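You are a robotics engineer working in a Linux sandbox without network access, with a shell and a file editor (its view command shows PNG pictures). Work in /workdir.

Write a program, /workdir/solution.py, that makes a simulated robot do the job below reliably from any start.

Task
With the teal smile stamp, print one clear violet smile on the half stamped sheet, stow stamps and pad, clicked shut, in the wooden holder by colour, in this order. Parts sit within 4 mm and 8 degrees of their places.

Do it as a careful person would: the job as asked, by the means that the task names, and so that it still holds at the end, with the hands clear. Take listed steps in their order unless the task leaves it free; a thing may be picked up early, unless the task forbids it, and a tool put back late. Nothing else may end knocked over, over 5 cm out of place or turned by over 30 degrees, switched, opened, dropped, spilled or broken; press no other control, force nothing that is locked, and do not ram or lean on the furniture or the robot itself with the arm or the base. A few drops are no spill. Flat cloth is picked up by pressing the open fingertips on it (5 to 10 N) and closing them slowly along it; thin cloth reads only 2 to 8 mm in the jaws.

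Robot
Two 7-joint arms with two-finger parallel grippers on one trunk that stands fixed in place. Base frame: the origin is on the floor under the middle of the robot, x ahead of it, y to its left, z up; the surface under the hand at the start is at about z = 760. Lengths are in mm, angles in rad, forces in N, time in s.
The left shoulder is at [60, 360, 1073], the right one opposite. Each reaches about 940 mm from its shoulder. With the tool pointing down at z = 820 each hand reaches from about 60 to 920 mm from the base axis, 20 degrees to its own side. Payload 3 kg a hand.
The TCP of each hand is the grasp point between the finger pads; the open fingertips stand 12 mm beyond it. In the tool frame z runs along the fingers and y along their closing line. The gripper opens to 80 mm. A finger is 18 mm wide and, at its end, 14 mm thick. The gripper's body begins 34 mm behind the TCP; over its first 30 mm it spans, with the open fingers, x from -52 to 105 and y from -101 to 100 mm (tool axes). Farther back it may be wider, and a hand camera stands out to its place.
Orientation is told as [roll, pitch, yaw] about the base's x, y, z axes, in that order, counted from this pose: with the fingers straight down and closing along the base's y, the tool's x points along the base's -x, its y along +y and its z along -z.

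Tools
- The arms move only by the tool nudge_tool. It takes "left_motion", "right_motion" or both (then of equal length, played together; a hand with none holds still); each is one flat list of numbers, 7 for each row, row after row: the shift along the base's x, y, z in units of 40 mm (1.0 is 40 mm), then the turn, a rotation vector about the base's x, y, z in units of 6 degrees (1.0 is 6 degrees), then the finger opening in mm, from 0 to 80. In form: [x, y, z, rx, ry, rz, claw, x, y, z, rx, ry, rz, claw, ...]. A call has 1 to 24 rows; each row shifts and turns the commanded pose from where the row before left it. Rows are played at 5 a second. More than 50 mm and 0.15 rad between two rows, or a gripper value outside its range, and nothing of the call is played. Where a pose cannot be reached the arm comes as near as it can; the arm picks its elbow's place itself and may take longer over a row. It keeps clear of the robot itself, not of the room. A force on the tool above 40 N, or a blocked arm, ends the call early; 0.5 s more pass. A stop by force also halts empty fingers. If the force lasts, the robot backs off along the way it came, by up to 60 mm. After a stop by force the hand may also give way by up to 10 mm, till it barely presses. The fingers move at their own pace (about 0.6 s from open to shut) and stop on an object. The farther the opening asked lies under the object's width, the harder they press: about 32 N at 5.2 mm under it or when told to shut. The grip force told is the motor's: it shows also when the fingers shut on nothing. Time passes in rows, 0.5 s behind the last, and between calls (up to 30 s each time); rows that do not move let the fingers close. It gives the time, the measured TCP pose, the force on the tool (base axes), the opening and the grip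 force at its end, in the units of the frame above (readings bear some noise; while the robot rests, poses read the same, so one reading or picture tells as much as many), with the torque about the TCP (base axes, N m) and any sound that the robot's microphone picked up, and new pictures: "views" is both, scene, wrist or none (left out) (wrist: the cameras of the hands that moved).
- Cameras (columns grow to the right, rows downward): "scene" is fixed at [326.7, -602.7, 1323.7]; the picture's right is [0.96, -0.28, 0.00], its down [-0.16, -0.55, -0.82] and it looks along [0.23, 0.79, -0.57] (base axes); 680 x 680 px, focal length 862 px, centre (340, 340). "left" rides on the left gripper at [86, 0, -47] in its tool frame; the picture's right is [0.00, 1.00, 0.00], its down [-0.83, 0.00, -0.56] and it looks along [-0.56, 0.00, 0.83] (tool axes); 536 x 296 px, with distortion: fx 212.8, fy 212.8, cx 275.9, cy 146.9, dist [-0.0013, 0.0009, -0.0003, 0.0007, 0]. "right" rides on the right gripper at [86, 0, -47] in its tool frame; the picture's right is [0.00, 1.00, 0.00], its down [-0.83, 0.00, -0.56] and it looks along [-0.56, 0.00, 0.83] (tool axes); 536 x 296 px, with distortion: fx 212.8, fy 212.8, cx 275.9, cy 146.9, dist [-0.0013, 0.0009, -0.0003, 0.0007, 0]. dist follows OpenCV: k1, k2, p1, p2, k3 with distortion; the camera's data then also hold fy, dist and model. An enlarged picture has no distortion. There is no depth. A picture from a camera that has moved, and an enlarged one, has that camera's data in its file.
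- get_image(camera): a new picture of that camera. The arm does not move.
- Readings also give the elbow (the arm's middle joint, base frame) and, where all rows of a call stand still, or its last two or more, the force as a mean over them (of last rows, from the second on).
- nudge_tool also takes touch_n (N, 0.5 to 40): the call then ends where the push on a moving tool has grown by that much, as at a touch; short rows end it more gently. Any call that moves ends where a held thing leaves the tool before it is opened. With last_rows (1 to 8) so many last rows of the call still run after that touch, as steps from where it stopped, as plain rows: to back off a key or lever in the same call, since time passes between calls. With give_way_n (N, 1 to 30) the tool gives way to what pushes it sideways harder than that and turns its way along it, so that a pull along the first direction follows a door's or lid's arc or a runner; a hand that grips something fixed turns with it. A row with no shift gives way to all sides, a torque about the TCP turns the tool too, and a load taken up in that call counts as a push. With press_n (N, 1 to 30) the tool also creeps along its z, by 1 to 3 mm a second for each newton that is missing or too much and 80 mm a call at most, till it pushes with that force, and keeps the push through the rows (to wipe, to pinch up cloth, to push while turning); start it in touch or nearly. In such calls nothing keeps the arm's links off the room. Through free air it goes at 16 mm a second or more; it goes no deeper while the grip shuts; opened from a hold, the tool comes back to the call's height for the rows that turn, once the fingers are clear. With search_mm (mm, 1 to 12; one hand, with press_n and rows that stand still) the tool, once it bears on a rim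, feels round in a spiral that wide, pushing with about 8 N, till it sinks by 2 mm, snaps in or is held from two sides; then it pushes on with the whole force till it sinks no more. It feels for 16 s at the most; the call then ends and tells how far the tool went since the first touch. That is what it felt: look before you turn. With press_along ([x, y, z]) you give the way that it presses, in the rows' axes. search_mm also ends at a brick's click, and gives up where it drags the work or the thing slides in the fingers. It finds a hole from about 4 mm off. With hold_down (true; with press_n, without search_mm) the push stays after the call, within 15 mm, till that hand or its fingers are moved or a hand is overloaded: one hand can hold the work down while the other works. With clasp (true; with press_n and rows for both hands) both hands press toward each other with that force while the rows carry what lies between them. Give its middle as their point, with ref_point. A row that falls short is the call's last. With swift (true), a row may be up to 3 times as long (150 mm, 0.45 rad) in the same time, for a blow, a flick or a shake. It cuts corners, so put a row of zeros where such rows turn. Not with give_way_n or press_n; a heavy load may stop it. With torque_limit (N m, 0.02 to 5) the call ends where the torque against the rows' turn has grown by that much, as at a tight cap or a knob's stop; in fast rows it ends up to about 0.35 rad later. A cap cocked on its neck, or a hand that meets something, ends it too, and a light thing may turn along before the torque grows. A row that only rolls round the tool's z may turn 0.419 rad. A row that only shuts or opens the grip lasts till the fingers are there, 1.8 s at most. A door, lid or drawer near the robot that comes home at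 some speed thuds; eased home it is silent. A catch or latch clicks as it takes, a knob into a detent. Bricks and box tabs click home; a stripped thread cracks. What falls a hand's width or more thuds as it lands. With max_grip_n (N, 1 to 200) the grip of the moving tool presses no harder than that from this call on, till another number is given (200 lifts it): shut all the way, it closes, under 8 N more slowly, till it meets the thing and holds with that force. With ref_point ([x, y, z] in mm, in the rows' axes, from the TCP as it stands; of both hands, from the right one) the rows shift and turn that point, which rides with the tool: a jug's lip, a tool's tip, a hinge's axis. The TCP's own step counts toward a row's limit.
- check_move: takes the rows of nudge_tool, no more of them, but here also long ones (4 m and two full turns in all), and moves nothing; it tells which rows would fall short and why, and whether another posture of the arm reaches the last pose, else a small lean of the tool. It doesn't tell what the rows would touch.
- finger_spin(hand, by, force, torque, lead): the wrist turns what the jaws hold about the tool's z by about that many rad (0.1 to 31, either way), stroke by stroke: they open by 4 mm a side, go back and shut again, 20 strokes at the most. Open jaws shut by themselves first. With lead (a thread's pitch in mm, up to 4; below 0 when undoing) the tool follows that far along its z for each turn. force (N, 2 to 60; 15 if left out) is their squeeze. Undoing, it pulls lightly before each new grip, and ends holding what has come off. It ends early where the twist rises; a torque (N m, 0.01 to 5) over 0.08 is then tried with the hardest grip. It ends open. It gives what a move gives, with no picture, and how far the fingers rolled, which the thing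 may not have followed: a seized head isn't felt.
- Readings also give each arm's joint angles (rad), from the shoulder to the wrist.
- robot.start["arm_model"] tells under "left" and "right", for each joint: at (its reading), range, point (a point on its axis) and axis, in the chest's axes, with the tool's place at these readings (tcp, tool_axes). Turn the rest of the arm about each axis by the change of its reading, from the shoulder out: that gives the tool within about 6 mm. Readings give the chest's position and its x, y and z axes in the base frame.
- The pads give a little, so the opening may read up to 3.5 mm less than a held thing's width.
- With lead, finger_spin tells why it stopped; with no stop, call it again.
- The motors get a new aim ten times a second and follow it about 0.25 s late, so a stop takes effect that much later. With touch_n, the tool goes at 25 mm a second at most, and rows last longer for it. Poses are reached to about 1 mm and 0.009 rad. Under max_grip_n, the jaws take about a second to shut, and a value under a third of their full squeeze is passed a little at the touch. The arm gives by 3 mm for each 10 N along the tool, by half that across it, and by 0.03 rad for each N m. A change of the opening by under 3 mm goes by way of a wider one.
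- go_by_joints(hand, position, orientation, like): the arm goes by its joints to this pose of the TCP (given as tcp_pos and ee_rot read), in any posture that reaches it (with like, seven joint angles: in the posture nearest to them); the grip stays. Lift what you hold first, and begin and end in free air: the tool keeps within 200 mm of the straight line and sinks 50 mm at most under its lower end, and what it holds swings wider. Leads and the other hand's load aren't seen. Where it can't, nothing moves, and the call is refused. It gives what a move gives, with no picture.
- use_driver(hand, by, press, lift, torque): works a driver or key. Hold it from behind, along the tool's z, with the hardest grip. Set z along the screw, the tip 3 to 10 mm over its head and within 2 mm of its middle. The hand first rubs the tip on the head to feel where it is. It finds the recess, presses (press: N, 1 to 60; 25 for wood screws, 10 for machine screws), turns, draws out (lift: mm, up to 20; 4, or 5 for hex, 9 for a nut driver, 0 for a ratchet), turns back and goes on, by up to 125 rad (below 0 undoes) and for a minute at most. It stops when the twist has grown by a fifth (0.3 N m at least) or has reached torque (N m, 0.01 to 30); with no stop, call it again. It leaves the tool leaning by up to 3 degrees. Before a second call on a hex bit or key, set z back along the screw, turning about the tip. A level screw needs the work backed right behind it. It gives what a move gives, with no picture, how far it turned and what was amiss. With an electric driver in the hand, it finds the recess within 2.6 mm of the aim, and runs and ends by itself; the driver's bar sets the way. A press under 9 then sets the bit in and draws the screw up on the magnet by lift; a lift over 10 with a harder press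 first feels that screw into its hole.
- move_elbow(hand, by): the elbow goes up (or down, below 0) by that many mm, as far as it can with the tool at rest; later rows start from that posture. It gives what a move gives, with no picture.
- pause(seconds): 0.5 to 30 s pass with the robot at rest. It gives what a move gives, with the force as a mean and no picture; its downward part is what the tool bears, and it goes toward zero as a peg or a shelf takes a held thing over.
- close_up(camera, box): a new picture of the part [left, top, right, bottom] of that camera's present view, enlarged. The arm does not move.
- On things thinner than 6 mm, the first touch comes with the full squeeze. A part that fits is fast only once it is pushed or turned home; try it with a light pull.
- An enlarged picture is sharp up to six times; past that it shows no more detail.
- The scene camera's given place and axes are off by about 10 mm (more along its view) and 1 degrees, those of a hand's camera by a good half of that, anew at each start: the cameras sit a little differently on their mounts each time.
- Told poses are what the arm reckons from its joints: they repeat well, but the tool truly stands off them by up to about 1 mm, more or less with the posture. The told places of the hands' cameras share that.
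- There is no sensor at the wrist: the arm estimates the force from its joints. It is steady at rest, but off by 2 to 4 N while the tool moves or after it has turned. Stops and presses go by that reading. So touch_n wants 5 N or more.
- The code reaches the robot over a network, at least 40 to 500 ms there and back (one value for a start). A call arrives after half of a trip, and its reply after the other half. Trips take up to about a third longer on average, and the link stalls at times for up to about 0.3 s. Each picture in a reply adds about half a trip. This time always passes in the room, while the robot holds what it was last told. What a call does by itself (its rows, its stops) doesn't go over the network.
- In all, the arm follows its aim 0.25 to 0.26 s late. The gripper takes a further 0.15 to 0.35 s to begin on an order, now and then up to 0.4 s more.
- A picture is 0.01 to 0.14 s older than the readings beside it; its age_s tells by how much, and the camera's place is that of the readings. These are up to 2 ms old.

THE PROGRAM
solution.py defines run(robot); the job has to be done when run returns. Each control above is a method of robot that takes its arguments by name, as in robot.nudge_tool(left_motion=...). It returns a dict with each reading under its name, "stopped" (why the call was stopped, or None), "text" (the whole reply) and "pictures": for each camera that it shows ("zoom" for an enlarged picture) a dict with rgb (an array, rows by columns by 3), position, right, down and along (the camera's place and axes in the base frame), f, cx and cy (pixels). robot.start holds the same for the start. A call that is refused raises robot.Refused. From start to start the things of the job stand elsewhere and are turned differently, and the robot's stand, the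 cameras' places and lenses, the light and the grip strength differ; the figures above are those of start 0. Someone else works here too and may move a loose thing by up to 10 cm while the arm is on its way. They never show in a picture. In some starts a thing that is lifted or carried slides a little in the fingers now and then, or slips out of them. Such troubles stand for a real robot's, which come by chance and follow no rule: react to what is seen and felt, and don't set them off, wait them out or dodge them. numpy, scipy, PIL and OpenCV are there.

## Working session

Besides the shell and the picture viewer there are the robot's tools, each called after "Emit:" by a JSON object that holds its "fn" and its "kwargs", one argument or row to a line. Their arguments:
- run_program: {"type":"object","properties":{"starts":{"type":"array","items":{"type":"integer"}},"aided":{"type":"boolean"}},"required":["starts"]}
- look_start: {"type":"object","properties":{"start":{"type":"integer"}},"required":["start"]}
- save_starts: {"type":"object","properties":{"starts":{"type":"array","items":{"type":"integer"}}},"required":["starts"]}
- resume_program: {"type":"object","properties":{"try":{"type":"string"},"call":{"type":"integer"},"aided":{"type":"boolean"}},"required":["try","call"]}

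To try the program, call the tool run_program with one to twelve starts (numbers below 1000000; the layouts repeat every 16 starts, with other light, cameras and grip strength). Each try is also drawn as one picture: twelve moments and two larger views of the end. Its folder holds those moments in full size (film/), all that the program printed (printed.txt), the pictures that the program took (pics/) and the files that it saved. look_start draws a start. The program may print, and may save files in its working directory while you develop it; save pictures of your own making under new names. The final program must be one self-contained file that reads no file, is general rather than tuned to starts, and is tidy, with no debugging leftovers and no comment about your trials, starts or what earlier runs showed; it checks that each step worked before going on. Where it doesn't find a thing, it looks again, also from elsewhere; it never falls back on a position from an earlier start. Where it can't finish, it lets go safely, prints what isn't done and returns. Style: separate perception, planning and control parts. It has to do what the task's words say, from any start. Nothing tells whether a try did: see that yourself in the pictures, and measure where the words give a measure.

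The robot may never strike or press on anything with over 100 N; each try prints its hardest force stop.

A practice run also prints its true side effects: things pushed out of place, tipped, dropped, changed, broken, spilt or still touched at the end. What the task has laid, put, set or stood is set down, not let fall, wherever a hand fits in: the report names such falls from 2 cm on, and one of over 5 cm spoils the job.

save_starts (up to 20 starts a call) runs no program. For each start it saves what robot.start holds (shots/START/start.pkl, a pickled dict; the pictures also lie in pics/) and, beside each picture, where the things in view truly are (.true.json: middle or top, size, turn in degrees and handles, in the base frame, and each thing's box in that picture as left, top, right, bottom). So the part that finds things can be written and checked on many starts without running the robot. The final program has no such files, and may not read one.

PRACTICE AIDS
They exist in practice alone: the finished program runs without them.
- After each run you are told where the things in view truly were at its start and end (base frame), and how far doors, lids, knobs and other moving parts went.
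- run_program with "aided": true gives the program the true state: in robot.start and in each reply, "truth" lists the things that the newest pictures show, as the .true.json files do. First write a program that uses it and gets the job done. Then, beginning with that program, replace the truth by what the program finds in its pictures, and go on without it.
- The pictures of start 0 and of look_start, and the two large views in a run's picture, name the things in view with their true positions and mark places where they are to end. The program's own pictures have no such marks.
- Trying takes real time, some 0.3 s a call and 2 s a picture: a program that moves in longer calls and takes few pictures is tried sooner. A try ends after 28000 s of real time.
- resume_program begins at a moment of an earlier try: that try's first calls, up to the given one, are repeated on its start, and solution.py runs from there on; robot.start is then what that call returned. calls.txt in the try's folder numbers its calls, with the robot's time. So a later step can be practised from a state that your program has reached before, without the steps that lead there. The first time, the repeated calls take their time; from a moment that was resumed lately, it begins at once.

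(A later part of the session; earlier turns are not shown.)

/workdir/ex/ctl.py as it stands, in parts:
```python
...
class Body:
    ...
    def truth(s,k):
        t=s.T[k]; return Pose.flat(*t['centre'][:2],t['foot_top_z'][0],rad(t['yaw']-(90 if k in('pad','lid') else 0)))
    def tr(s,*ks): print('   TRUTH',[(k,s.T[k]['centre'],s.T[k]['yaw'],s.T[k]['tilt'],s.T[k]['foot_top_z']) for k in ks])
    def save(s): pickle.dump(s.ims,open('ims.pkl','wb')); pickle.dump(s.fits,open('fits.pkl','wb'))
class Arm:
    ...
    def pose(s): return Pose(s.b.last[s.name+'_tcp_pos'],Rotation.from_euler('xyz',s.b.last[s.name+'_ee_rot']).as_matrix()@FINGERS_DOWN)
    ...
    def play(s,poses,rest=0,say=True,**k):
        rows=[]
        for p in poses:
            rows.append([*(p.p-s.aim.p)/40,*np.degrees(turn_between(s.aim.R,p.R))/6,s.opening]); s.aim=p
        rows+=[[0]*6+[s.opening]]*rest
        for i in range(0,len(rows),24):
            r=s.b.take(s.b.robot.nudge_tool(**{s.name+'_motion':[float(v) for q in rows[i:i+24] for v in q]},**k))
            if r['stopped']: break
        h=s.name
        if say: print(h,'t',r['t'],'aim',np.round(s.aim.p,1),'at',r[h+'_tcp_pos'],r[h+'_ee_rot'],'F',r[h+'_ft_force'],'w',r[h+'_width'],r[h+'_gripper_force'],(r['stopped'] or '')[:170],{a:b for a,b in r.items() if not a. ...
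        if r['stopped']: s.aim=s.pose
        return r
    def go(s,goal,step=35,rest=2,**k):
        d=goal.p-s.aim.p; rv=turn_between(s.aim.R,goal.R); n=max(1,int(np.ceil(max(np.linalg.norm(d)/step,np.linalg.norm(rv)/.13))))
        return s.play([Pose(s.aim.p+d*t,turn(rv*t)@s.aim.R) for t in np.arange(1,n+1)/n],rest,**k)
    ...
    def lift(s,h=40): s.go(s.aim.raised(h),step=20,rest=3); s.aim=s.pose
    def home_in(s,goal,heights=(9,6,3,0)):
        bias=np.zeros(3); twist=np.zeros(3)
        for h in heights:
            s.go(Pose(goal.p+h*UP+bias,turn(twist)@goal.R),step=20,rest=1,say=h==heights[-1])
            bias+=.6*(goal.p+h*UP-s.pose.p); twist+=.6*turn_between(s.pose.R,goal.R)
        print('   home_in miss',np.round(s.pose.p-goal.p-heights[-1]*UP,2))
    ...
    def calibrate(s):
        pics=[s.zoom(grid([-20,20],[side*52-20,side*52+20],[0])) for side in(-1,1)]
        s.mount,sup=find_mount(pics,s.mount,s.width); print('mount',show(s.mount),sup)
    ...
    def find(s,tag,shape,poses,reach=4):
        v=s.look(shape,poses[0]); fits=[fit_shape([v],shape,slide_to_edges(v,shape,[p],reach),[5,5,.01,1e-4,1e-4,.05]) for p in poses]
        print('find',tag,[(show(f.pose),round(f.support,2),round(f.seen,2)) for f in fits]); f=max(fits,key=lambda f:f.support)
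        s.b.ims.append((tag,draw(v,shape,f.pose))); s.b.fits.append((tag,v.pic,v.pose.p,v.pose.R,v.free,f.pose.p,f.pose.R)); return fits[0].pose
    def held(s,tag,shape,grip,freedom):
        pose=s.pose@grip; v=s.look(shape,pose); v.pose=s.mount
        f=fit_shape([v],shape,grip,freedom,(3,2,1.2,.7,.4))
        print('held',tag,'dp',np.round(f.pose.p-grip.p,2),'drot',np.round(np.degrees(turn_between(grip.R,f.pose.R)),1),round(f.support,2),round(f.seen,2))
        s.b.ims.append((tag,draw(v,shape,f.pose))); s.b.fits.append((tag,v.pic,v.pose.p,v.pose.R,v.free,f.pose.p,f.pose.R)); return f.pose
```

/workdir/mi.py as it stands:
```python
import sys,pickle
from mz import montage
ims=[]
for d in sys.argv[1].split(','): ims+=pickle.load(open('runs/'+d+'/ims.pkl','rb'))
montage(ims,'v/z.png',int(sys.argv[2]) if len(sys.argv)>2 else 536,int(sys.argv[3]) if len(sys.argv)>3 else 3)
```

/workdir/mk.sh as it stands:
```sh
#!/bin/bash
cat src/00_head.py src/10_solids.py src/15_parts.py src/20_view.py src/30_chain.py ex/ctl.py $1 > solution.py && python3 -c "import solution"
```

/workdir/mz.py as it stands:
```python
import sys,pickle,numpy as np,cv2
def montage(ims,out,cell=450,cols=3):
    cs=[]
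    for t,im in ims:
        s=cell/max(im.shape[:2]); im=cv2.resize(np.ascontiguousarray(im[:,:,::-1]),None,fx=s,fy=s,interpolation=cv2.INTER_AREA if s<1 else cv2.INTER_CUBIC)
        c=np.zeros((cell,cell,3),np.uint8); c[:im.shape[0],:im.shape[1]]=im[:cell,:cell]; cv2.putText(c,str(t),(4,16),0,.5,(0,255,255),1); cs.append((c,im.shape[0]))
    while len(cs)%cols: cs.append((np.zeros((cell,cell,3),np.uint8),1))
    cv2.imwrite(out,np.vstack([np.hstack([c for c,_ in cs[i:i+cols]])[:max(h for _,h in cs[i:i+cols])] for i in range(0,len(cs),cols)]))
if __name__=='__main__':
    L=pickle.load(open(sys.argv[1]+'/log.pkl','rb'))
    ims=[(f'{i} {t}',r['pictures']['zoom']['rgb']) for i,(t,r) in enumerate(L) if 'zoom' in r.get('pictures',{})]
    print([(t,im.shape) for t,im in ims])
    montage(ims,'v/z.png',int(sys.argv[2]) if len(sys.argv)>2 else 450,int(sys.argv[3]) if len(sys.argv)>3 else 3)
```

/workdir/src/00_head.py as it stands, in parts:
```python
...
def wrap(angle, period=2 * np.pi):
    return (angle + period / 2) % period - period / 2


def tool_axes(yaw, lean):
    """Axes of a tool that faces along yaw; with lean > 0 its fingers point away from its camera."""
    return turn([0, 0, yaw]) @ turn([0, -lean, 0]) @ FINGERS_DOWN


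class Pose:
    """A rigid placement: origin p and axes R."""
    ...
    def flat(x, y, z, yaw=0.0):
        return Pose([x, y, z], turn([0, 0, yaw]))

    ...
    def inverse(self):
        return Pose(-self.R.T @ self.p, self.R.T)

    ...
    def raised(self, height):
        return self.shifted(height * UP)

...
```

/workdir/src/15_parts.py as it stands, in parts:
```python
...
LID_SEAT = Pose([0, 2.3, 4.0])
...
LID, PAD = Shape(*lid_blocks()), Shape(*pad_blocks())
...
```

Emit:
{"fn": "run_program", "kwargs": {
  "starts": [0],
  "aided": true
}}

```text
start 0: the program ran to its end; ended at 41 s after 29 calls; force stops 0; side effects: violet pad lid is still touched; picture: runs/011_start0/film.png
truly, at the start (base frame, mm): teal smile stamp middle [705.0, 24.0, 780.0], turned -113.0 degrees; half stamped sheet middle [623.0, -241.0, 760.0], its own corners [[463.0, -155.0, 760.0], [489.0, -364.0, 760.0], [784.0, -327.0, 760.0], [758.0, -119.0, 761.0]], 100% lying open; wooden stamp holder middle [682.0, 191.0, 774.0], turned -112.0 degrees; violet ink pad middle [518.0, -92.0, 766.0], turned 100.0 degrees; cover of the teal stamp middle [518.0, 15.0, 763.0], turned 7.0 degrees; cover of the pink stamp middle [505.0, 193.0, 763.0], turned 86.0 degrees; cover of the cream stamp middle [545.0, 95.0, 763.0], turned 87.0 degrees; lid of the violet ink pad middle [692.0, -47.0, 766.0], turned -102.0 degrees; pink wink stamp middle [603.0, 53.0, 780.0], turned 87.0 degrees; cream heart stamp middle [776.0, 46.0, 780.0], turned -21.0 degrees
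truly, at the end (base frame, mm): teal smile stamp middle [705.0, 24.0, 780.0], turned -113.0 degrees; half stamped sheet middle [623.0, -241.0, 760.0], its own corners [[463.0, -155.0, 760.0], [489.0, -364.0, 760.0], [784.0, -327.0, 760.0], [758.0, -119.0, 761.0]], 100% lying open; wooden stamp holder middle [682.0, 191.0, 774.0], turned -112.0 degrees; violet ink pad middle [517.0, -92.0, 796.0], turned 100.0 degrees; cover of the teal stamp middle [518.0, 15.0, 763.0], turned 7.0 degrees; cover of the pink stamp middle [505.0, 193.0, 763.0], turned 86.0 degrees; cover of the cream stamp middle [545.0, 95.0, 763.0], turned 87.0 degrees; lid of the violet ink pad middle [517.0, -90.0, 799.0], turned 100.0 degrees; pink wink stamp middle [603.0, 53.0, 780.0], turned 87.0 degrees; cream heart stamp middle [776.0, 46.0, 780.0], turned -21.0 degrees
   TRUTH [('lid', [517.0, -90.0, 770.0], 100.0, 0, [764.0, 777.0]), ('pad', [518.0, -92.0, 767.0], 100.0, 0, [760.0, 773.0])]
right t 31.9 aim [518.3 -89.7 781.3] at [518.5, -89.2, 780.8] [0.004, 0.005, 0.173] F [-1.6, 0.7, 8.0] w 58.7 32.2  {"right joints allow a turn about the tool's z of": [2.443, -4.712]}
   TRUTH [('lid', [518.0, -89.0, 770.0], 100.0, 0, [764.0, 776.0]), ('pad', [518.0, -92.0, 766.0], 100.0, 0, [760.0, 772.0])]
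right t 33.4 aim [518.3 -89.7 781.3] at [518.6, -89.2, 780.8] [0.004, 0.005, 0.173] F [-1.4, 1.0, 7.5] w 58.7 32.0  {"right joints allow a turn about the tool's z of": [2.443, -4.712]}
   TRUTH [('lid', [518.0, -89.0, 770.0], 100.0, 0, [764.0, 776.0]), ('pad', [518.0, -92.0, 766.0], 100.0, 0, [760.0, 772.0])]
right t 35.0 aim [518.3 -89.7 781.3] at [518.7, -89.1, 780.8] [0.004, 0.005, 0.173] F [-0.2, 1.3, 11.7] w 58.7 31.5  {"right joints allow a turn about the tool's z of": [2.443, -4.712]}
   TRUTH [('lid', [518.0, -89.0, 770.0], 100.0, 0, [764.0, 776.0]), ('pad', [518.0, -92.0, 766.0], 100.0, 0, [760.0, 772.0])]
right t 36.5 aim [518.3 -89.7 781.3] at [518.8, -89.0, 780.7] [0.004, 0.003, 0.173] F [-1.4, 0.9, 14.2] w 58.7 31.9  {"right joints allow a turn about the tool's z of": [2.443, -4.712]}
   TRUTH [('lid', [518.0, -89.0, 770.0], 100.0, 0, [764.0, 776.0]), ('pad', [518.0, -92.0, 766.0], 100.0, 0, [760.0, 772.0])]
right t 38.1 aim [518.3 -89.7 781.3] at [518.9, -88.7, 780.6] [0.004, 0.003, 0.173] F [-3.9, -0.7, 20.7] w 58.7 32.0  {"right joints allow a turn about the tool's z of": [2.443, -4.712]}
   TRUTH [('lid', [518.0, -89.0, 770.0], 100.0, 0, [764.0, 776.0]), ('pad', [519.0, -91.0, 766.0], 100.0, 0, [760.0, 772.0])]
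right t 39.6 aim [518.3 -89.7 781.3] at [519.4, -88.4, 780.5] [0.004, 0.002, 0.171] F [-4.0, -0.6, 24.0] w 58.7 32.0  {"right joints allow a turn about the tool's z of": [2.443, -4.712]}
   TRUTH [('lid', [519.0, -89.0, 770.0], 100.0, 0, [764.0, 776.0]), ('pad', [519.0, -91.0, 766.0], 100.0, 0, [760.0, 772.0])]
right t 41.2 aim [518.3 -89.7 821.3] at [517.6, -89.4, 810.3] [0.003, 0.006, 0.173] F [0.7, 1.9, -1.8] w 58.7 31.7  {"right joints allow a turn about the tool's z of": [2.443, -4.712]}
   TRUTH [('lid', [517.0, -90.0, 799.0], 100.0, 0, [793.0, 805.0]), ('pad', [517.0, -92.0, 796.0], 100.0, 0, [789.0, 802.0])]
held shut dp [-0.63 -0.29  0.68] drot [-0.  -0.2  0.1] 0.82 0.87
   TRUTH [('lid', [517.0, -90.0, 799.0], 100.0, 0, [793.0, 805.0]), ('pad', [517.0, -92.0, 796.0], 100.0, 0, [789.0, 802.0])]
```

```bash
cd /workdir && sed -i "s/startswith(('left_','right_','chest','stopped'))/startswith(('left_','right_','chest','stopped','left joints','right joints'))/" ex/ctl.py; cut -c1-250 runs/011_start0/printed.txt | head -24; python3 mi.py 011_start0 700 2
```

```text
mount ([81.67, 5.2, -48.73], [-34.1, -0.5, 89.1]) 0.9738219895287958
right t 2.5 aim [518. -92. 870.] at [517.6, -91.7, 870.6] [0.0, 0.003, 0.171] F [-1.2, 1.6, 0.0] w 80.1 0.0  {"right joints allow a turn about the tool's z of": [1.745, -4.712]}
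find pad [(([517.77, -91.82, 760.0], [-0.0, 0.0, 10.3]), np.float64(0.55), np.float64(1.0)), (([517.84, -92.12, 760.0], [-0.0, -0.0, -169.9]), np.float64(0.45), np.float64(1.0))]
right t 8.2 aim [692. -47. 870.] at [691.6, -48.1, 870.3] [0.002, 0.002, 2.934] F [0.0, 3.5, 0.4] w 80.1 0.0  {"right joints allow a turn about the tool's z of": [4.887, -1.571]}
find lid [(([692.52, -47.05, 760.0], [-0.0, -0.0, 168.6]), np.float64(0.82), np.float64(1.0))]
right t 9.9 aim [692. -47. 870.] at [691.5, -48.1, 870.2] [0.002, 0.002, 2.934] F [0.5, 3.4, 0.0] w 71.9 0.0  {"right joints allow a turn about the tool's z of": [4.887, -1.571]}
right t 14.5 aim [692.9 -46.2 776.7] at [692.2, -47.2, 777.6] [0.004, -0.002, 2.941] F [0.3, 3.7, 0.8] w 71.9 0.1  {"right joints allow a turn about the tool's z of": [4.887, -1.571]}
   home_in miss [-0.32 -0.15  0.6 ]
right t 16.1 aim [692.9 -46.2 776.7] at [691.9, -47.4, 777.6] [0.005, 0.007, 2.943] F [1.2, 4.6, 0.3] w 58.5 32.1  {"right joints allow a turn about the tool's z of": [4.887, -1.571]}
right t 17.8 aim [692.9 -46.2 826.7] at [692.5, -47.4, 826.9] [0.005, 0.007, 2.943] F [1.0, 5.4, -2.6] w 58.5 31.7  {"right joints allow a turn about the tool's z of": [4.887, -1.571]}
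held lid dp [-0.38  0.64 -0.67] drot [-0.   0.1 -0.3] 0.79 0.85
right t 23.3 aim [517.5 -89.7 830.9] at [516.3, -89.1, 831.6] [0.007, 0.007, 0.178] F [-0.4, 2.4, 1.4] w 58.7 32.1  {"right joints allow a turn about the tool's z of": [2.443, -4.712]}
right t 27.3 aim [518.7 -90.  790. ] at [517.5, -89.8, 790.8] [0.004, 0.005, 0.173] F [-2.2, -0.2, -0.1] w 58.7 31.9  {"right joints allow a turn about the tool's z of": [2.443, -4.712]}
   home_in miss [-0.02 -0.11 -0.13]
right t 30.3 aim [518.7 -90.  777. ] at [518.3, -89.7, 781.3] [0.004, 0.005, 0.173] F [0.2, 0.6, 0.6] w 58.7 31.7 stopped in row 12 (right hand): the force on the tool changed by as much as was asked; the commanded pose now lies on the row's line, as
   TRUTH [('lid', [517.0, -90.0, 770.0], 100.0, 0, [764.0, 777.0]), ('pad', [518.0, -92.0, 767.0], 100.0, 0, [760.0, 773.0])]
right t 31.9 aim [518.3 -89.7 781.3] at [518.5, -89.2, 780.8] [0.004, 0.005, 0.173] F [-1.6, 0.7, 8.0] w 58.7 32.2  {"right joints allow a turn about the tool's z of": [2.443, -4.712]}
   TRUTH [('lid', [518.0, -89.0, 770.0], 100.0, 0, [764.0, 776.0]), ('pad', [518.0, -92.0, 766.0], 100.0, 0, [760.0, 772.0])]
right t 33.4 aim [518.3 -89.7 781.3] at [518.6, -89.2, 780.8] [0.004, 0.005, 0.173] F [-1.4, 1.0, 7.5] w 58.7 32.0  {"right joints allow a turn about the tool's z of": [2.443, -4.712]}
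   TRUTH [('lid', [518.0, -89.0, 770.0], 100.0, 0, [764.0, 776.0]), ('pad', [518.0, -92.0, 766.0], 100.0, 0, [760.0, 772.0])]
right t 35.0 aim [518.3 -89.7 781.3] at [518.7, -89.1, 780.8] [0.004, 0.005, 0.173] F [-0.2, 1.3, 11.7] w 58.7 31.5  {"right joints allow a turn about the tool's z of": [2.443, -4.712]}
   TRUTH [('lid', [518.0, -89.0, 770.0], 100.0, 0, [764.0, 776.0]), ('pad', [518.0, -92.0, 766.0], 100.0, 0, [760.0, 772.0])]
right t 36.5 aim [518.3 -89.7 781.3] at [518.8, -89.0, 780.7] [0.004, 0.003, 0.173] F [-1.4, 0.9, 14.2] w 58.7 31.9  {"right joints allow a turn about the tool's z of": [2.443, -4.712]}
   TRUTH [('lid', [518.0, -89.0, 770.0], 100.0, 0, [764.0, 776.0]), ('pad', [518.0, -92.0, 766.0], 100.0, 0, [760.0, 772.0])]
```

View /workdir/v/z.png

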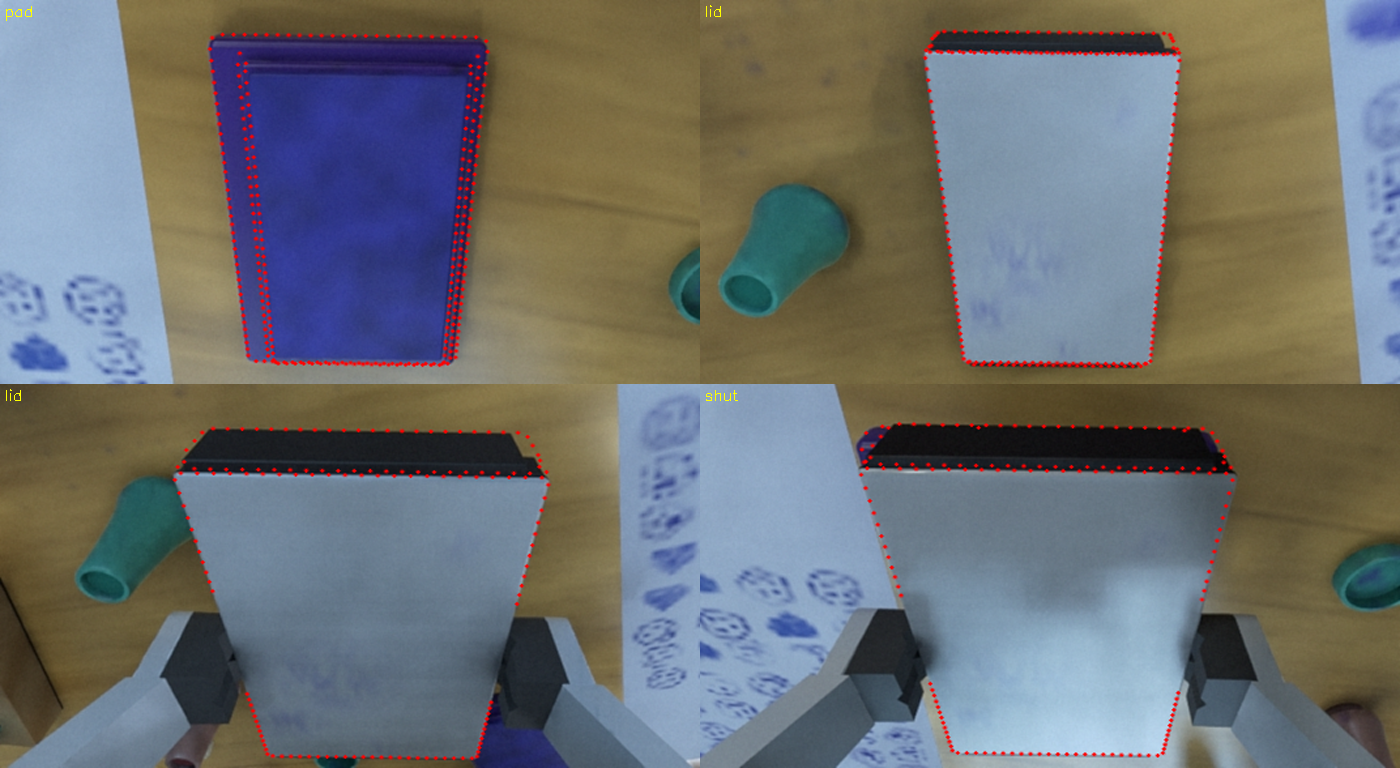

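```bash
cd /workdir && grep -o "heard.*" runs/011_start0/printed.txt; cat > ex/e2.py <<'E'
def run(robot):
    b=Body(robot); a=Arm(b,'right'); a.calibrate()
    mode={518:(0,0,1),614:(1.0,0,0),583:(-.7,1.5,0),633:(0,-2.3,0),585:(0,-4.6,0),577:(1.5,0,0)}[int(b.T['pad']['centre'][0])]; print('MODE',mode)
    pad=b.truth('pad'); lid=b.truth('lid')
    a.go(Pose(pad.p+[0,0,110],tool_axes(pad.yaw,0)),say=0)
    pad=a.find('pad',PAD,[pad,pad@Pose.flat(0,0,0,np.pi)])
    y=wrap(lid.yaw-.6,np.pi)+.6
    a.go(Pose(lid.p+[0,0,110],tool_axes(y,0)),say=0)
    lid=a.find('lid',LID,[b.truth('lid')]); y=wrap(lid.yaw-.6,np.pi)+.6
    g=Pose(lid.p+[0,0,17],tool_axes(y,0)); a.grip(72,say=0); a.home_in(g); a.grip(0)
    grip=a.pose.inverse()@lid; a.lift(50)
    grip=a.held('lid',LID,grip,[2,.05,.05,.01,.05,.02])
    goal=pad@LID_SEAT@Pose.flat(mode[0],mode[1],0,np.pi*mode[2])@grip.inverse()
    a.go(goal.raised(50),say=0); a.home_in(goal.raised(10))
    a.go(a.aim.raised(-13),step=1,rest=0,touch_n=6); b.tr('lid','pad')
    for f in (8,16):
        r=a.play([],5,press_n=f); b.tr('lid','pad')
        if r.get('heard'): break
    a.lift(40); b.tr('lid','pad')
    grip=a.held('shut',LID,grip,[2,1,1,.01,.05,.02])
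    b.save()
E
./mk.sh ex/e2.py
```

```text
heard': 'snap'}
```

Emit:
{"fn": "run_program", "kwargs": {
  "starts": [0],
  "aided": true
}}

```text
start 0: the program ran to its end; ended at 27 s after 24 calls; force stops 0; side effects: violet pad lid is still touched; picture: runs/012_start0/film.png
truly, at the start (base frame, mm): teal smile stamp middle [705.0, 24.0, 780.0], turned -113.0 degrees; half stamped sheet middle [623.0, -241.0, 760.0], its own corners [[463.0, -155.0, 760.0], [489.0, -364.0, 760.0], [784.0, -327.0, 760.0], [758.0, -119.0, 761.0]], 100% lying open; wooden stamp holder middle [682.0, 191.0, 774.0], turned -112.0 degrees; violet ink pad middle [518.0, -92.0, 766.0], turned 100.0 degrees; cover of the teal stamp middle [518.0, 15.0, 763.0], turned 7.0 degrees; cover of the pink stamp middle [505.0, 193.0, 763.0], turned 86.0 degrees; cover of the cream stamp middle [545.0, 95.0, 763.0], turned 87.0 degrees; lid of the violet ink pad middle [692.0, -47.0, 766.0], turned -102.0 degrees; pink wink stamp middle [603.0, 53.0, 780.0], turned 87.0 degrees; cream heart stamp middle [776.0, 46.0, 780.0], turned -21.0 degrees
truly, at the end (base frame, mm): teal smile stamp middle [705.0, 24.0, 780.0], turned -113.0 degrees; half stamped sheet middle [623.0, -241.0, 760.0], its own corners [[463.0, -155.0, 760.0], [489.0, -364.0, 760.0], [784.0, -327.0, 760.0], [758.0, -119.0, 761.0]], 100% lying open; wooden stamp holder middle [682.0, 191.0, 774.0], turned -112.0 degrees; violet ink pad middle [517.0, -93.0, 802.0], turned 100.0 degrees; cover of the teal stamp middle [518.0, 15.0, 763.0], turned 7.0 degrees; cover of the pink stamp middle [505.0, 193.0, 763.0], turned 86.0 degrees; cover of the cream stamp middle [545.0, 95.0, 763.0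], turned 87.0 degrees; lid of the violet ink pad middle [517.0, -90.0, 806.0], turned -80.0 degrees; pink wink stamp middle [603.0, 53.0, 780.0], turned 87.0 degrees; cream heart stamp middle [776.0, 46.0, 780.0], turned -21.0 degrees
mount ([81.67, 5.2, -48.73], [-34.1, -0.5, 89.1]) 0.9738219895287958
MODE (0, 0, 1)
find pad [(([517.77, -91.8, 760.0], [-0.0, 0.0, 10.3]), np.float64(0.54), np.float64(1.0)), (([517.85, -92.07, 760.0], [-0.0, -0.0, -170.0]), np.float64(0.44), np.float64(1.0))]
find lid [(([692.67, -46.8, 760.0], [-0.0, 0.0, 168.5]), np.float64(0.82), np.float64(1.0))]
right t 11.2 aim [693.1 -46.8 776.9] at [693.1, -47.4, 777.4] [0.005, -0.002, -0.195] F [-0.7, 1.2, 1.7] w 71.9 0.0  {}
   home_in miss [ 0.43 -0.6   0.4 ]
right t 13.1 aim [693.1 -46.8 776.9] at [692.7, -47.2, 777.6] [0.005, -0.002, -0.195] F [-1.9, 0.6, 0.1] w 58.7 31.7  {}
right t 14.9 aim [693.1 -46.8 826.9] at [693.1, -47.2, 827.4] [0.005, -0.002, -0.195] F [-1.6, -0.4, 0.0] w 58.7 32.7  {}
held lid dp [-0.13 -0.05  0.02] drot [ 0.1 -0.   0. ] 0.86 0.87
right t 21.2 aim [518.  -90.4 791.5] at [517.4, -90.1, 791.9] [0.007, -0.002, 0.182] F [-1.7, 3.9, 0.5] w 58.7 31.7  {}
   home_in miss [-0.01 -0.19  0.28]
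right t 24.0 aim [518.  -90.4 778.5] at [517.7, -89.9, 782.6] [0.007, -0.002, 0.183] F [0.3, -2.6, 0.6] w 58.7 31.9 stopped in row 12 (right hand): the force on the tool changed by as much as was asked; the commanded pose now lies on the row's line, as far along as the tool got {}
   TRUTH [('lid', [517.0, -90.0, 771.0], -80.0, 0, [765.0, 777.0]), ('pad', [517.0, -92.0, 766.0], 100.0, 0, [760.0, 772.0])]
right t 25.6 aim [517.7 -89.9 782.6] at [517.8, -90.0, 781.2] [0.005, -0.001, 0.183] F [0.2, -2.9, 7.4] w 58.7 32.0  {'heard': 'snap'}
   TRUTH [('lid', [517.0, -90.0, 770.0], -80.0, 0, [764.0, 776.0]), ('pad', [518.0, -92.0, 766.0], 100.0, 0, [760.0, 772.0])]
right t 27.1 aim [517.7 -89.9 822.6] at [517.4, -90.1, 817.5] [0.007, -0.002, 0.183] F [-0.2, -1.7, -1.6] w 58.7 31.6  {}
   TRUTH [('lid', [517.0, -90.0, 806.0], -80.0, 0, [800.0, 812.0]), ('pad', [517.0, -93.0, 802.0], 100.0, 0, [796.0, 809.0])]
held shut dp [-0.34 -0.43  0.42] drot [-0.2 -0.2 -0.1] 0.87 0.86
```

```bash
cd /workdir && cat >> ex/ctl.py <<'E'
import builtins
_out=open('out.txt','w') if __name__!='solution' or True else None
def print(*a): builtins.print(*a,file=_out,flush=True)
E
./mk.sh ex/e2.py
```

```text
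(no output)
```

Emit:
{"fn": "run_program", "kwargs": {
  "starts": [5,6,10,13,15],
  "aided": true
}}

```text
start 5: the program ran to its end; ended at 35 s after 25 calls; force stops 0; side effects: violet pad lid is still touched; picture: runs/013_start5/film.png
truly, at the start (base frame, mm): teal smile stamp middle [774.0, 39.0, 780.0], turned -96.0 degrees; half stamped sheet middle [673.0, -241.0, 760.0], its own corners [[513.0, -155.0, 760.0], [539.0, -364.0, 760.0], [834.0, -327.0, 760.0], [808.0, -119.0, 761.0]], 100% lying open; wooden stamp holder middle [726.0, 191.0, 774.0], turned -103.0 degrees; violet ink pad middle [614.0, -74.0, 766.0], turned -123.0 degrees; cover of the teal stamp middle [563.0, 37.0, 763.0], turned -91.0 degrees; cover of the pink stamp middle [571.0, 243.0, 763.0], turned -42.0 degrees; cover of the cream stamp middle [575.0, 113.0, 763.0], turned -94.0 degrees; lid of the violet ink pad middle [762.0, -59.0, 766.0], turned -76.0 degrees; pink wink stamp middle [616.0, 32.0, 780.0], turned -85.0 degrees; cream heart stamp middle [838.0, 41.0, 780.0], turned 149.0 degrees
truly, at the end (base frame, mm): teal smile stamp middle [774.0, 39.0, 780.0], turned -96.0 degrees; half stamped sheet middle [673.0, -241.0, 760.0], its own corners [[513.0, -155.0, 760.0], [539.0, -364.0, 760.0], [834.0, -327.0, 760.0], [808.0, -119.0, 761.0]], 100% lying open; wooden stamp holder middle [726.0, 191.0, 774.0], turned -103.0 degrees; violet ink pad middle [614.0, -72.0, 766.0], turned -122.0 degrees; cover of the teal stamp middle [563.0, 37.0, 763.0], turned -91.0 degrees; cover of the pink stamp middle [571.0, 243.0, 763.0], turned -42.0 degrees; cover of the cream stamp middle [575.0, 113.0, 763.0], turned -94.0 degrees; lid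 of the violet ink pad middle [611.0, -75.0, 803.0], turned -122.0 degrees; pink wink stamp middle [616.0, 32.0, 780.0], turned -85.0 degrees; cream heart stamp middle [838.0, 41.0, 780.0], turned 149.0 degrees

start 6: the program ran to its end; ended at 40 s after 27 calls; force stops 0; side effects: none; picture: runs/013_start6/film.png
truly, at the start (base frame, mm): teal smile stamp middle [732.0, 11.0, 780.0], turned -92.0 degrees; half stamped sheet middle [673.0, -241.0, 760.0], its own corners [[513.0, -155.0, 760.0], [539.0, -364.0, 760.0], [834.0, -327.0, 760.0], [808.0, -119.0, 761.0]], 100% lying open; wooden stamp holder middle [763.0, 157.0, 774.0], turned -47.0 degrees; violet ink pad middle [583.0, -57.0, 766.0], turned -92.0 degrees; cover of the teal stamp middle [568.0, 40.0, 763.0], turned -104.0 degrees; cover of the pink stamp middle [586.0, 256.0, 763.0], turned 118.0 degrees; cover of the cream stamp middle [595.0, 121.0, 763.0], turned -109.0 degrees; lid of the violet ink pad middle [786.0, -68.0, 766.0], turned -105.0 degrees; pink wink stamp middle [669.0, 25.0, 780.0], turned -5.0 degrees; cream heart stamp middle [828.0, 12.0, 780.0], turned 94.0 degrees
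truly, at the end (base frame, mm): teal smile stamp middle [732.0, 11.0, 780.0], turned -92.0 degrees; half stamped sheet middle [673.0, -241.0, 760.0], its own corners [[513.0, -155.0, 760.0], [539.0, -364.0, 760.0], [834.0, -327.0, 760.0], [808.0, -119.0, 761.0]], 100% lying open; wooden stamp holder middle [763.0, 157.0, 774.0], turned -47.0 degrees; violet ink pad middle [583.0, -57.0, 766.0], turned -92.0 degrees; cover of the teal stamp middle [568.0, 40.0, 763.0], turned -104.0 degrees; cover of the pink stamp middle [586.0, 256.0, 763.0], turned 118.0 degrees; cover of the cream stamp middle [595.0, 121.0, 763.0], turned -109.0 degrees; lid of the violet ink pad middle [786.0, -68.0, 766.0], turned -105.0 degrees; pink wink stamp middle [669.0, 25.0, 780.0], turned -5.0 degrees; cream heart stamp middle [828.0, 12.0, 780.0], turned 94.0 degrees

start 10: the program ran to its end; ended at 37 s after 27 calls; force stops 0; side effects: violet pad lid is still touched; picture: runs/013_start10/film.png
truly, at the start (base frame, mm): teal smile stamp middle [741.0, 37.0, 780.0], turned -174.0 degrees; half stamped sheet middle [673.0, -241.0, 760.0], its own corners [[513.0, -155.0, 760.0], [539.0, -364.0, 760.0], [834.0, -327.0, 760.0], [808.0, -119.0, 761.0]], 100% lying open; wooden stamp holder middle [694.0, 162.0, 774.0], turned -95.0 degrees; violet ink pad middle [633.0, -59.0, 766.0], turned -105.0 degrees; cover of the teal stamp middle [596.0, 26.0, 763.0], turned -83.0 degrees; cover of the pink stamp middle [671.0, 281.0, 763.0], turned -6.0 degrees; cover of the cream stamp middle [541.0, 13.0, 763.0], turned 55.0 degrees; lid of the violet ink pad middle [789.0, -59.0, 766.0], turned -99.0 degrees; pink wink stamp middle [683.0, 44.0, 780.0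], turned 17.0 degrees; cream heart stamp middle [813.0, 57.0, 780.0], turned 179.0 degrees
truly, at the end (base frame, mm): teal smile stamp middle [741.0, 37.0, 780.0], turned -174.0 degrees; half stamped sheet middle [673.0, -241.0, 760.0], its own corners [[513.0, -155.0, 760.0], [539.0, -364.0, 760.0], [834.0, -327.0, 760.0], [808.0, -119.0, 761.0]], 100% lying open; wooden stamp holder middle [694.0, 162.0, 774.0], turned -95.0 degrees; violet ink pad middle [634.0, -59.0, 766.0], turned -106.0 degrees; cover of the teal stamp middle [596.0, 26.0, 763.0], turned -83.0 degrees; cover of the pink stamp middle [671.0, 281.0, 763.0], turned -6.0 degrees; cover of the cream stamp middle [541.0, 13.0, 763.0], turned 55.0 degrees; lid of the violet ink pad middle [633.0, -60.0, 803.0], turned -106.0 degrees; pink wink stamp middle [683.0, 44.0, 780.0], turned 17.0 degrees; cream heart stamp middle [813.0, 57.0, 780.0], turned 179.0 degrees

start 13: the program ran to its end; ended at 49 s after 27 calls; force stops 0; side effects: violet pad lid is still touched; picture: runs/013_start13/film.png
truly, at the start (base frame, mm): teal smile stamp middle [738.0, -3.0, 780.0], turned -103.0 degrees; half stamped sheet middle [673.0, -291.0, 760.0], its own corners [[513.0, -205.0, 760.0], [539.0, -414.0, 760.0], [834.0, -377.0, 760.0], [808.0, -169.0, 761.0]], 100% lying open; wooden stamp holder middle [782.0, 127.0, 774.0], turned -90.0 degrees; violet ink pad middle [585.0, -112.0, 766.0], turned -76.0 degrees; cover of the teal stamp middle [574.0, 2.0, 763.0], turned -86.0 degrees; cover of the pink stamp middle [679.0, 234.0, 763.0], turned -169.0 degrees; cover of the cream stamp middle [595.0, 46.0, 763.0], turned -91.0 degrees; lid of the violet ink pad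 middle [744.0, -122.0, 766.0], turned -81.0 degrees; pink wink stamp middle [659.0, 10.0, 780.0], turned 40.0 degrees; cream heart stamp middle [835.0, -40.0, 780.0], turned -140.0 degrees
truly, at the end (base frame, mm): teal smile stamp middle [738.0, -3.0, 780.0], turned -103.0 degrees; half stamped sheet middle [673.0, -291.0, 760.0], its own corners [[513.0, -205.0, 760.0], [539.0, -414.0, 760.0], [834.0, -377.0, 760.0], [808.0, -169.0, 761.0]], 100% lying open; wooden stamp holder middle [782.0, 127.0, 774.0], turned -90.0 degrees; violet ink pad middle [585.0, -112.0, 766.0], turned -76.0 degrees; cover of the teal stamp middle [574.0, 2.0, 763.0], turned -86.0 degrees; cover of the pink stamp middle [679.0, 234.0, 763.0], turned -169.0 degrees; cover of the cream stamp middle [595.0, 46.0, 763.0], turned -91.0 degrees; lid of the violet ink pad middle [585.0, -111.0, 805.0], turned -76.0 degrees; pink wink stamp middle [659.0, 10.0, 780.0], turned 40.0 degrees; cream heart stamp middle [835.0, -40.0, 780.0], turned -140.0 degrees

start 15: the program ran to its end; ended at 41 s after 25 calls; force stops 0; side effects: violet pad lid is still touched; picture: runs/013_start15/film.png
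truly, at the start (base frame, mm): teal smile stamp middle [697.0, 23.0, 780.0], turned -87.0 degrees; half stamped sheet middle [623.0, -241.0, 760.0], its own corners [[463.0, -155.0, 760.0], [489.0, -364.0, 760.0], [784.0, -327.0, 760.0], [758.0, -119.0, 761.0]], 100% lying open; wooden stamp holder middle [701.0, 230.0, 774.0], turned -10.0 degrees; violet ink pad middle [577.0, -68.0, 766.0], turned -112.0 degrees; cover of the teal stamp middle [544.0, 18.0, 763.0], turned -90.0 degrees; cover of the pink stamp middle [531.0, 209.0, 763.0], turned -99.0 degrees; cover of the cream stamp middle [551.0, 91.0, 763.0], turned -61.0 degrees; lid of the violet ink pad middle [734.0, -78.0, 766.0], turned -98.0 degrees; pink wink stamp middle [640.0, 49.0, 780.0], turned -62.0 degrees; cream heart stamp middle [753.0, 66.0, 780.0], turned -115.0 degrees
truly, at the end (base frame, mm): teal smile stamp middle [697.0, 23.0, 780.0], turned -87.0 degrees; half stamped sheet middle [623.0, -241.0, 760.0], its own corners [[463.0, -155.0, 760.0], [489.0, -364.0, 760.0], [784.0, -327.0, 760.0], [758.0, -119.0, 761.0]], 100% lying open; wooden stamp holder middle [701.0, 230.0, 774.0], turned -10.0 degrees; violet ink pad middle [575.0, -67.0, 804.0], turned -111.0 degrees; cover of the teal stamp middle [544.0, 18.0, 763.0], turned -90.0 degrees; cover of the pink stamp middle [531.0, 209.0, 763.0], turned -99.0 degrees; cover of the cream stamp middle [551.0, 91.0, 763.0], turned -61.0 degrees; lid of the violet ink pad middle [574.0, -70.0, 808.0], turned -111.0 degrees; pink wink stamp middle [640.0, 49.0, 780.0], turned -62.0 degrees; cream heart stamp middle [753.0, 66.0, 780.0], turned -115.0 degrees
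```

```bash
cd /workdir && for s in 5 6 10 13 15; do echo == $s; grep -v "^mount" runs/013_start$s/out.txt | sed -e 's/np.float64//g' -e 's/(right hand).*got//' | sed -n '1,3p;8p;10,30p' | cut -c1-190; done
```

```text
== 5
MODE (1.0, 0, 0)
find pad [(([613.69, -74.39, 760.0], [-0.0, 0.0, 147.4]), (0.59), (1.0)), (([613.82, -74.13, 760.0], [0.0, -0.0, -32.7]), (0.41), (1.0))]
find lid [(([762.44, -59.44, 760.0], [-0.0, 0.0, -166.3]), (0.78), (1.0))]
held lid dp [-0.04  0.03 -0.  ] drot [ 0.6 -0.3  0.3] 0.82 0.69
   home_in miss [-0.03  0.09 -0.6 ]
right t 30.0 aim [611.2 -75.1 777.5] at [612.2, -75.9, 784.5] [0.014, 0.002, -0.566] F [0.3, 0.8, 1.2] w 58.7 32.5 stopped in row 10  {}
   TRUTH [('lid', [612.0, -75.0, 774.0], -122.0, 1, [767.0, 780.0]), ('pad', [614.0, -74.0, 766.0], -123.0, 0, [760.0, 772.0])]
right t 31.6 aim [612.2 -75.9 784.5] at [612.1, -74.8, 784.0] [0.011, -0.002, -0.559] F [-0.4, -0.1, 7.0] w 58.7 32.6  {}
   TRUTH [('lid', [612.0, -74.0, 773.0], -122.0, 1, [767.0, 780.0]), ('pad', [614.0, -74.0, 766.0], -123.0, 0, [760.0, 773.0])]
right t 33.2 aim [612.2 -75.9 784.5] at [612.7, -74.5, 781.7] [0.011, -0.002, -0.559] F [-2.6, -1.1, 15.3] w 58.7 32.5  {}
   TRUTH [('lid', [612.0, -74.0, 772.0], -122.0, 2, [763.0, 780.0]), ('pad', [615.0, -74.0, 766.0], -123.0, 0, [760.0, 772.0])]
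right t 34.8 aim [612.2 -75.9 824.5] at [611.4, -75.6, 813.8] [0.01, 0.007, -0.559] F [0.5, -0.5, 0.3] w 58.7 32.7  {}
   TRUTH [('lid', [611.0, -75.0, 804.0], -122.0, 2, [796.0, 811.0]), ('pad', [614.0, -72.0, 766.0], -122.0, 0, [760.0, 772.0])]
held shut dp [-0.19  0.2  -0.05] drot [-0.2 -1.7 -0.4] 0.86 0.68
== 6
MODE (-0.7, 1.5, 0)
find pad [(([582.39, -58.24, 760.0], [-0.0, 0.0, 178.4]), (0.45), (1.0)), (([582.4, -57.67, 760.0], [-0.0, -0.0, -1.4]), (0.47), (1.0))]
find lid [(([786.0, -68.41, 760.0], [0.0, -0.0, 165.1]), (0.78), (1.0))]
held lid dp [ 0.9  0.  -0. ] drot [ 0.5 -0.5 -0.3] 0.07 0.69
   home_in miss [ 0.11  0.51 -0.25]
right t 34.5 aim [489.7 -80.5 787.6] at [490.1, -80.2, 787.7] [0.009, 0.007, -1.379] F [-0.2, 1.3, -0.3] w 0.0 26.4  {}
   TRUTH [('lid', [786.0, -68.0, 766.0], -105.0, 0, [760.0, 772.0]), ('pad', [583.0, -57.0, 766.0], -92.0, 0, [760.0, 772.0])]
right t 36.3 aim [489.7 -80.5 787.6] at [490.2, -80.1, 772.5] [0.009, 0.007, -1.379] F [-1.0, -1.4, -0.7] w 0.0 26.5  {}
   TRUTH [('lid', [786.0, -68.0, 766.0], -105.0, 0, [760.0, 772.0]), ('pad', [583.0, -57.0, 766.0], -92.0, 0, [760.0, 772.0])]
right t 38.0 aim [489.7 -80.5 787.6] at [490.0, -79.9, 772.4] [0.012, 0.003, -1.379] F [-2.2, -5.4, 16.5] w 0.0 26.4  {}
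   TRUTH [('lid', [786.0, -68.0, 766.0], -105.0, 0, [760.0, 772.0]), ('pad', [583.0, -57.0, 766.0], -92.0, 0, [760.0, 772.0])]
right t 39.7 aim [489.7 -80.5 827.6] at [489.8, -80.1, 804.7] [0.009, 0.009, -1.379] F [-0.5, -0.7, -0.9] w 0.0 26.3  {}
   TRUTH [('lid', [786.0, -68.0, 766.0], -105.0, 0, [760.0, 772.0]), ('pad', [583.0, -57.0, 766.0], -92.0, 0, [760.0, 772.0])]
held shut dp [ 2.05  1.19 -1.32] drot [ 0.4 -3.5 -0.2] 0.26 0.68
== 10
MODE (0, -2.3, 0)
find pad [(([632.9, -59.78, 760.0], [-0.0, 0.0, 164.9]), (0.63), (1.0)), (([632.91, -59.69, 760.0], [-0.0, -0.0, -15.2]), (0.43), (1.0))]
find lid [(([788.39, -59.65, 760.0], [-0.0, 0.0, 170.8]), (0.92), (1.0))]
held lid dp [-0.39 -0.03  0.05] drot [-0.1  0.1 -0.1] 0.79 0.85
   home_in miss [-0.18 -0.08  0.45]
right t 32.3 aim [633.3 -60.  778.2] at [633.5, -59.5, 783.0] [-0.005, -0.012, -0.272] F [0.4, 1.0, 0.8] w 58.5 37.8 stopped in row 12  {}
   TRUTH [('lid', [633.0, -59.0, 773.0], -106.0, 0, [766.0, 779.0]), ('pad', [633.0, -59.0, 766.0], -105.0, 0, [760.0, 772.0])]
right t 33.8 aim [633.5 -59.5 783. ] at [634.0, -59.3, 782.5] [-0.011, -0.01, -0.272] F [-1.2, 0.1, 7.5] w 58.5 37.9  {}
   TRUTH [('lid', [633.0, -59.0, 772.0], -106.0, 0, [766.0, 779.0]), ('pad', [633.0, -59.0, 766.0], -105.0, 0, [760.0, 772.0])]
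right t 35.4 aim [633.5 -59.5 783. ] at [634.2, -59.0, 782.3] [-0.014, -0.011, -0.272] F [-2.0, -0.1, 14.8] w 58.5 37.2  {}
   TRUTH [('lid', [634.0, -59.0, 772.0], -106.0, 1, [765.0, 778.0]), ('pad', [633.0, -59.0, 766.0], -105.0, 0, [760.0, 772.0])]
right t 37.0 aim [633.5 -59.5 823. ] at [633.3, -60.0, 814.2] [-0.001, -0.012, -0.272] F [-1.5, 0.5, -1.4] w 58.5 37.7  {}
   TRUTH [('lid', [633.0, -60.0, 804.0], -106.0, 0, [797.0, 810.0]), ('pad', [634.0, -59.0, 766.0], -106.0, 0, [760.0, 772.0])]
held shut dp [-0.34 -0.09  0.42] drot [ 0.4 -0.1  0.3] 0.89 0.85
== 13
MODE (0, -4.6, 0)
find pad [(([585.13, -112.93, 760.0], [0.0, -0.0, -165.5]), (0.61), (1.0)), (([584.42, -110.26, 760.0], [0.0, 0.0, 13.9]), (0.35), (1.0))]
find lid [(([744.21, -122.05, 760.0], [0.0, 0.0, -170.1]), (0.71), (1.0))]
held lid dp [-0.29 -0.04 -0.01] drot [-0.3 -0.7 -0.4] 0.61 0.71
   home_in miss [1.08 0.22 0.29]
right t 42.1 aim [ 584.2 -111.9  780.9] at [584.0, -111.1, 787.7] [-0.009, 0.012, 0.272] F [0.6, 0.4, 0.9] w 58.8 28.9 stopped in row 10  {}
   TRUTH [('lid', [585.0, -111.0, 774.0], -76.0, 0, [768.0, 780.0]), ('pad', [585.0, -112.0, 766.0], -76.0, 0, [760.0, 772.0])]
right t 44.0 aim [ 584.  -111.1  787.7] at [584.0, -111.1, 787.3] [-0.016, 0.009, 0.272] F [1.4, 1.5, 6.5] w 58.8 29.1  {}
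   TRUTH [('lid', [585.0, -111.0, 774.0], -76.0, 1, [767.0, 780.0]), ('pad', [585.0, -112.0, 766.0], -76.0, 0, [760.0, 772.0])]
right t 46.0 aim [ 584.  -111.1  787.7] at [584.2, -111.2, 785.7] [-0.022, 0.007, 0.271] F [-0.9, 1.9, 15.2] w 58.7 28.2  {}
   TRUTH [('lid', [585.0, -111.0, 773.0], -76.0, 3, [765.0, 780.0]), ('pad', [585.0, -112.0, 766.0], -76.0, 0, [760.0, 772.0])]
right t 47.9 aim [ 584.  -111.1  827.7] at [583.8, -111.5, 818.8] [-0.005, 0.011, 0.272] F [1.6, 0.8, 0.1] w 58.7 28.8  {}
   TRUTH [('lid', [585.0, -111.0, 806.0], -76.0, 2, [798.0, 813.0]), ('pad', [585.0, -112.0, 766.0], -76.0, 0, [760.0, 772.0])]
held shut dp [ 0.11 -0.92 -0.26] drot [ 1.2  0.7 -0.3] 0.86 0.72
== 15
MODE (1.5, 0, 0)
find pad [(([577.27, -68.02, 760.0], [-0.0, 0.0, 158.6]), (0.69), (1.0)), (([575.58, -72.37, 760.0], [-0.0, -0.0, -21.4]), (0.61), (1.0))]
find lid [(([734.18, -77.25, 760.0], [0.0, -0.0, 171.6]), (0.84), (1.0))]
held lid dp [-0.65 -0.    0.01] drot [ 0.   0.1 -0.2] 0.91 0.85
   home_in miss [ 0.08 -0.1  -0.01]
right t 36.9 aim [574.7 -69.6 778.2] at [575.3, -69.2, 784.1] [0.002, -0.011, -0.374] F [-0.4, 0.1, 0.5] w 58.6 36.4 stopped in row 11  {}
   TRUTH [('lid', [575.0, -70.0, 773.0], -111.0, 1, [767.0, 780.0]), ('pad', [577.0, -68.0, 766.0], -112.0, 0, [760.0, 772.0])]
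right t 38.7 aim [575.3 -69.2 784.1] at [574.8, -69.0, 780.7] [0.0, 0.004, -0.374] F [-1.5, -0.2, 7.6] w 58.6 37.5  {'heard': 'snap'}
   TRUTH [('lid', [574.0, -69.0, 770.0], -111.0, 0, [764.0, 776.0]), ('pad', [575.0, -67.0, 766.0], -111.0, 0, [760.0, 772.0])]
right t 40.5 aim [575.3 -69.2 824.1] at [574.5, -69.2, 818.6] [-0.002, 0.002, -0.374] F [0.3, 1.1, -0.7] w 58.6 36.8  {}
   TRUTH [('lid', [574.0, -70.0, 808.0], -111.0, 0, [802.0, 814.0]), ('pad', [575.0, -67.0, 804.0], -111.0, 0, [798.0, 811.0])]
held shut dp [ 0.81  0.33 -0.51] drot [ 0.3  0.2 -0.1] 0.79 0.86
```

```bash
cd /workdir && for s in 6 13; do echo == $s; cat runs/013_start$s/out.txt | sed -e 's/np.float64//g' -e 's/(right hand).*got//' | head -11| cut -c1-290; done; python3 mi.py 013_start5,013_start6,013_start13,013_start15 450 4
```

```text
== 6
mount ([81.63, 0.43, -39.4], [-34.3, 0.1, 89.8]) 0.9931972789115646
MODE (-0.7, 1.5, 0)
find pad [(([582.39, -58.24, 760.0], [-0.0, 0.0, 178.4]), (0.45), (1.0)), (([582.4, -57.67, 760.0], [-0.0, -0.0, -1.4]), (0.47), (1.0))]
find lid [(([786.0, -68.41, 760.0], [0.0, -0.0, 165.1]), (0.78), (1.0))]
right t 19.6 aim [956.8 -77.3 769.6] at [691.3, -63.7, 787.5] [0.0, -0.002, -1.609] F [0.2, 3.1, 3.6] w 71.9 0.1  {'right hand out of reach, approached as far as the arm can': 'row 1 (row 1: joint 7 at its end (1 is at the shoulder); short by 8.0 mm and 0.122 rad)'}
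   home_in miss [-94.7    4.71  10.5 ]
right t 21.9 aim [956.8 -77.3 769.6] at [691.3, -63.7, 787.5] [0.0, -0.002, -1.609] F [0.3, 3.0, 3.1] w 0.0 26.2  {}
right t 23.8 aim [956.8 -77.3 819.6] at [691.3, -64.0, 837.7] [0.0, -0.002, -1.609] F [1.1, 2.2, 2.8] w 0.0 26.7  {}
held lid dp [ 0.9  0.  -0. ] drot [ 0.5 -0.5 -0.3] 0.07 0.69
right t 31.2 aim [489.7 -80.5 800.6] at [489.8, -79.6, 800.5] [0.009, 0.007, -1.379] F [0.4, 2.4, 4.2] w 0.0 26.0  {}
   home_in miss [ 0.11  0.51 -0.25]
== 13
mount ([82.72, 5.26, -40.23], [-34.2, 0.0, 89.4]) 1.0
MODE (0, -4.6, 0)
find pad [(([585.13, -112.93, 760.0], [0.0, -0.0, -165.5]), (0.61), (1.0)), (([584.42, -110.26, 760.0], [0.0, 0.0, 13.9]), (0.35), (1.0))]
find lid [(([744.21, -122.05, 760.0], [0.0, 0.0, -170.1]), (0.71), (1.0))]
right t 25.7 aim [ 754.6 -108.   740.5] at [743.2, -122.9, 779.8] [-0.002, 0.002, 0.206] F [-1.9, 0.1, 0.9] w 72.0 0.1  {}
   home_in miss [-1.01 -0.85  2.8 ]
right t 28.2 aim [ 754.6 -108.   740.5] at [743.2, -123.0, 779.8] [-0.002, 0.002, 0.201] F [-2.0, 0.6, 1.1] w 58.9 28.6  {}
right t 30.3 aim [ 754.6 -108.   790.5] at [743.8, -123.5, 829.8] [-0.002, 0.002, 0.201] F [-1.7, 0.9, 0.8] w 58.9 29.1  {}
held lid dp [-0.29 -0.04 -0.01] drot [-0.3 -0.7 -0.4] 0.61 0.71
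right t 39.0 aim [ 584.2 -111.9  793.9] at [584.6, -111.4, 794.1] [-0.01, 0.015, 0.272] F [-3.7, 0.6, 1.4] w 58.9 29.1  {}
   home_in miss [1.08 0.22 0.29]
```

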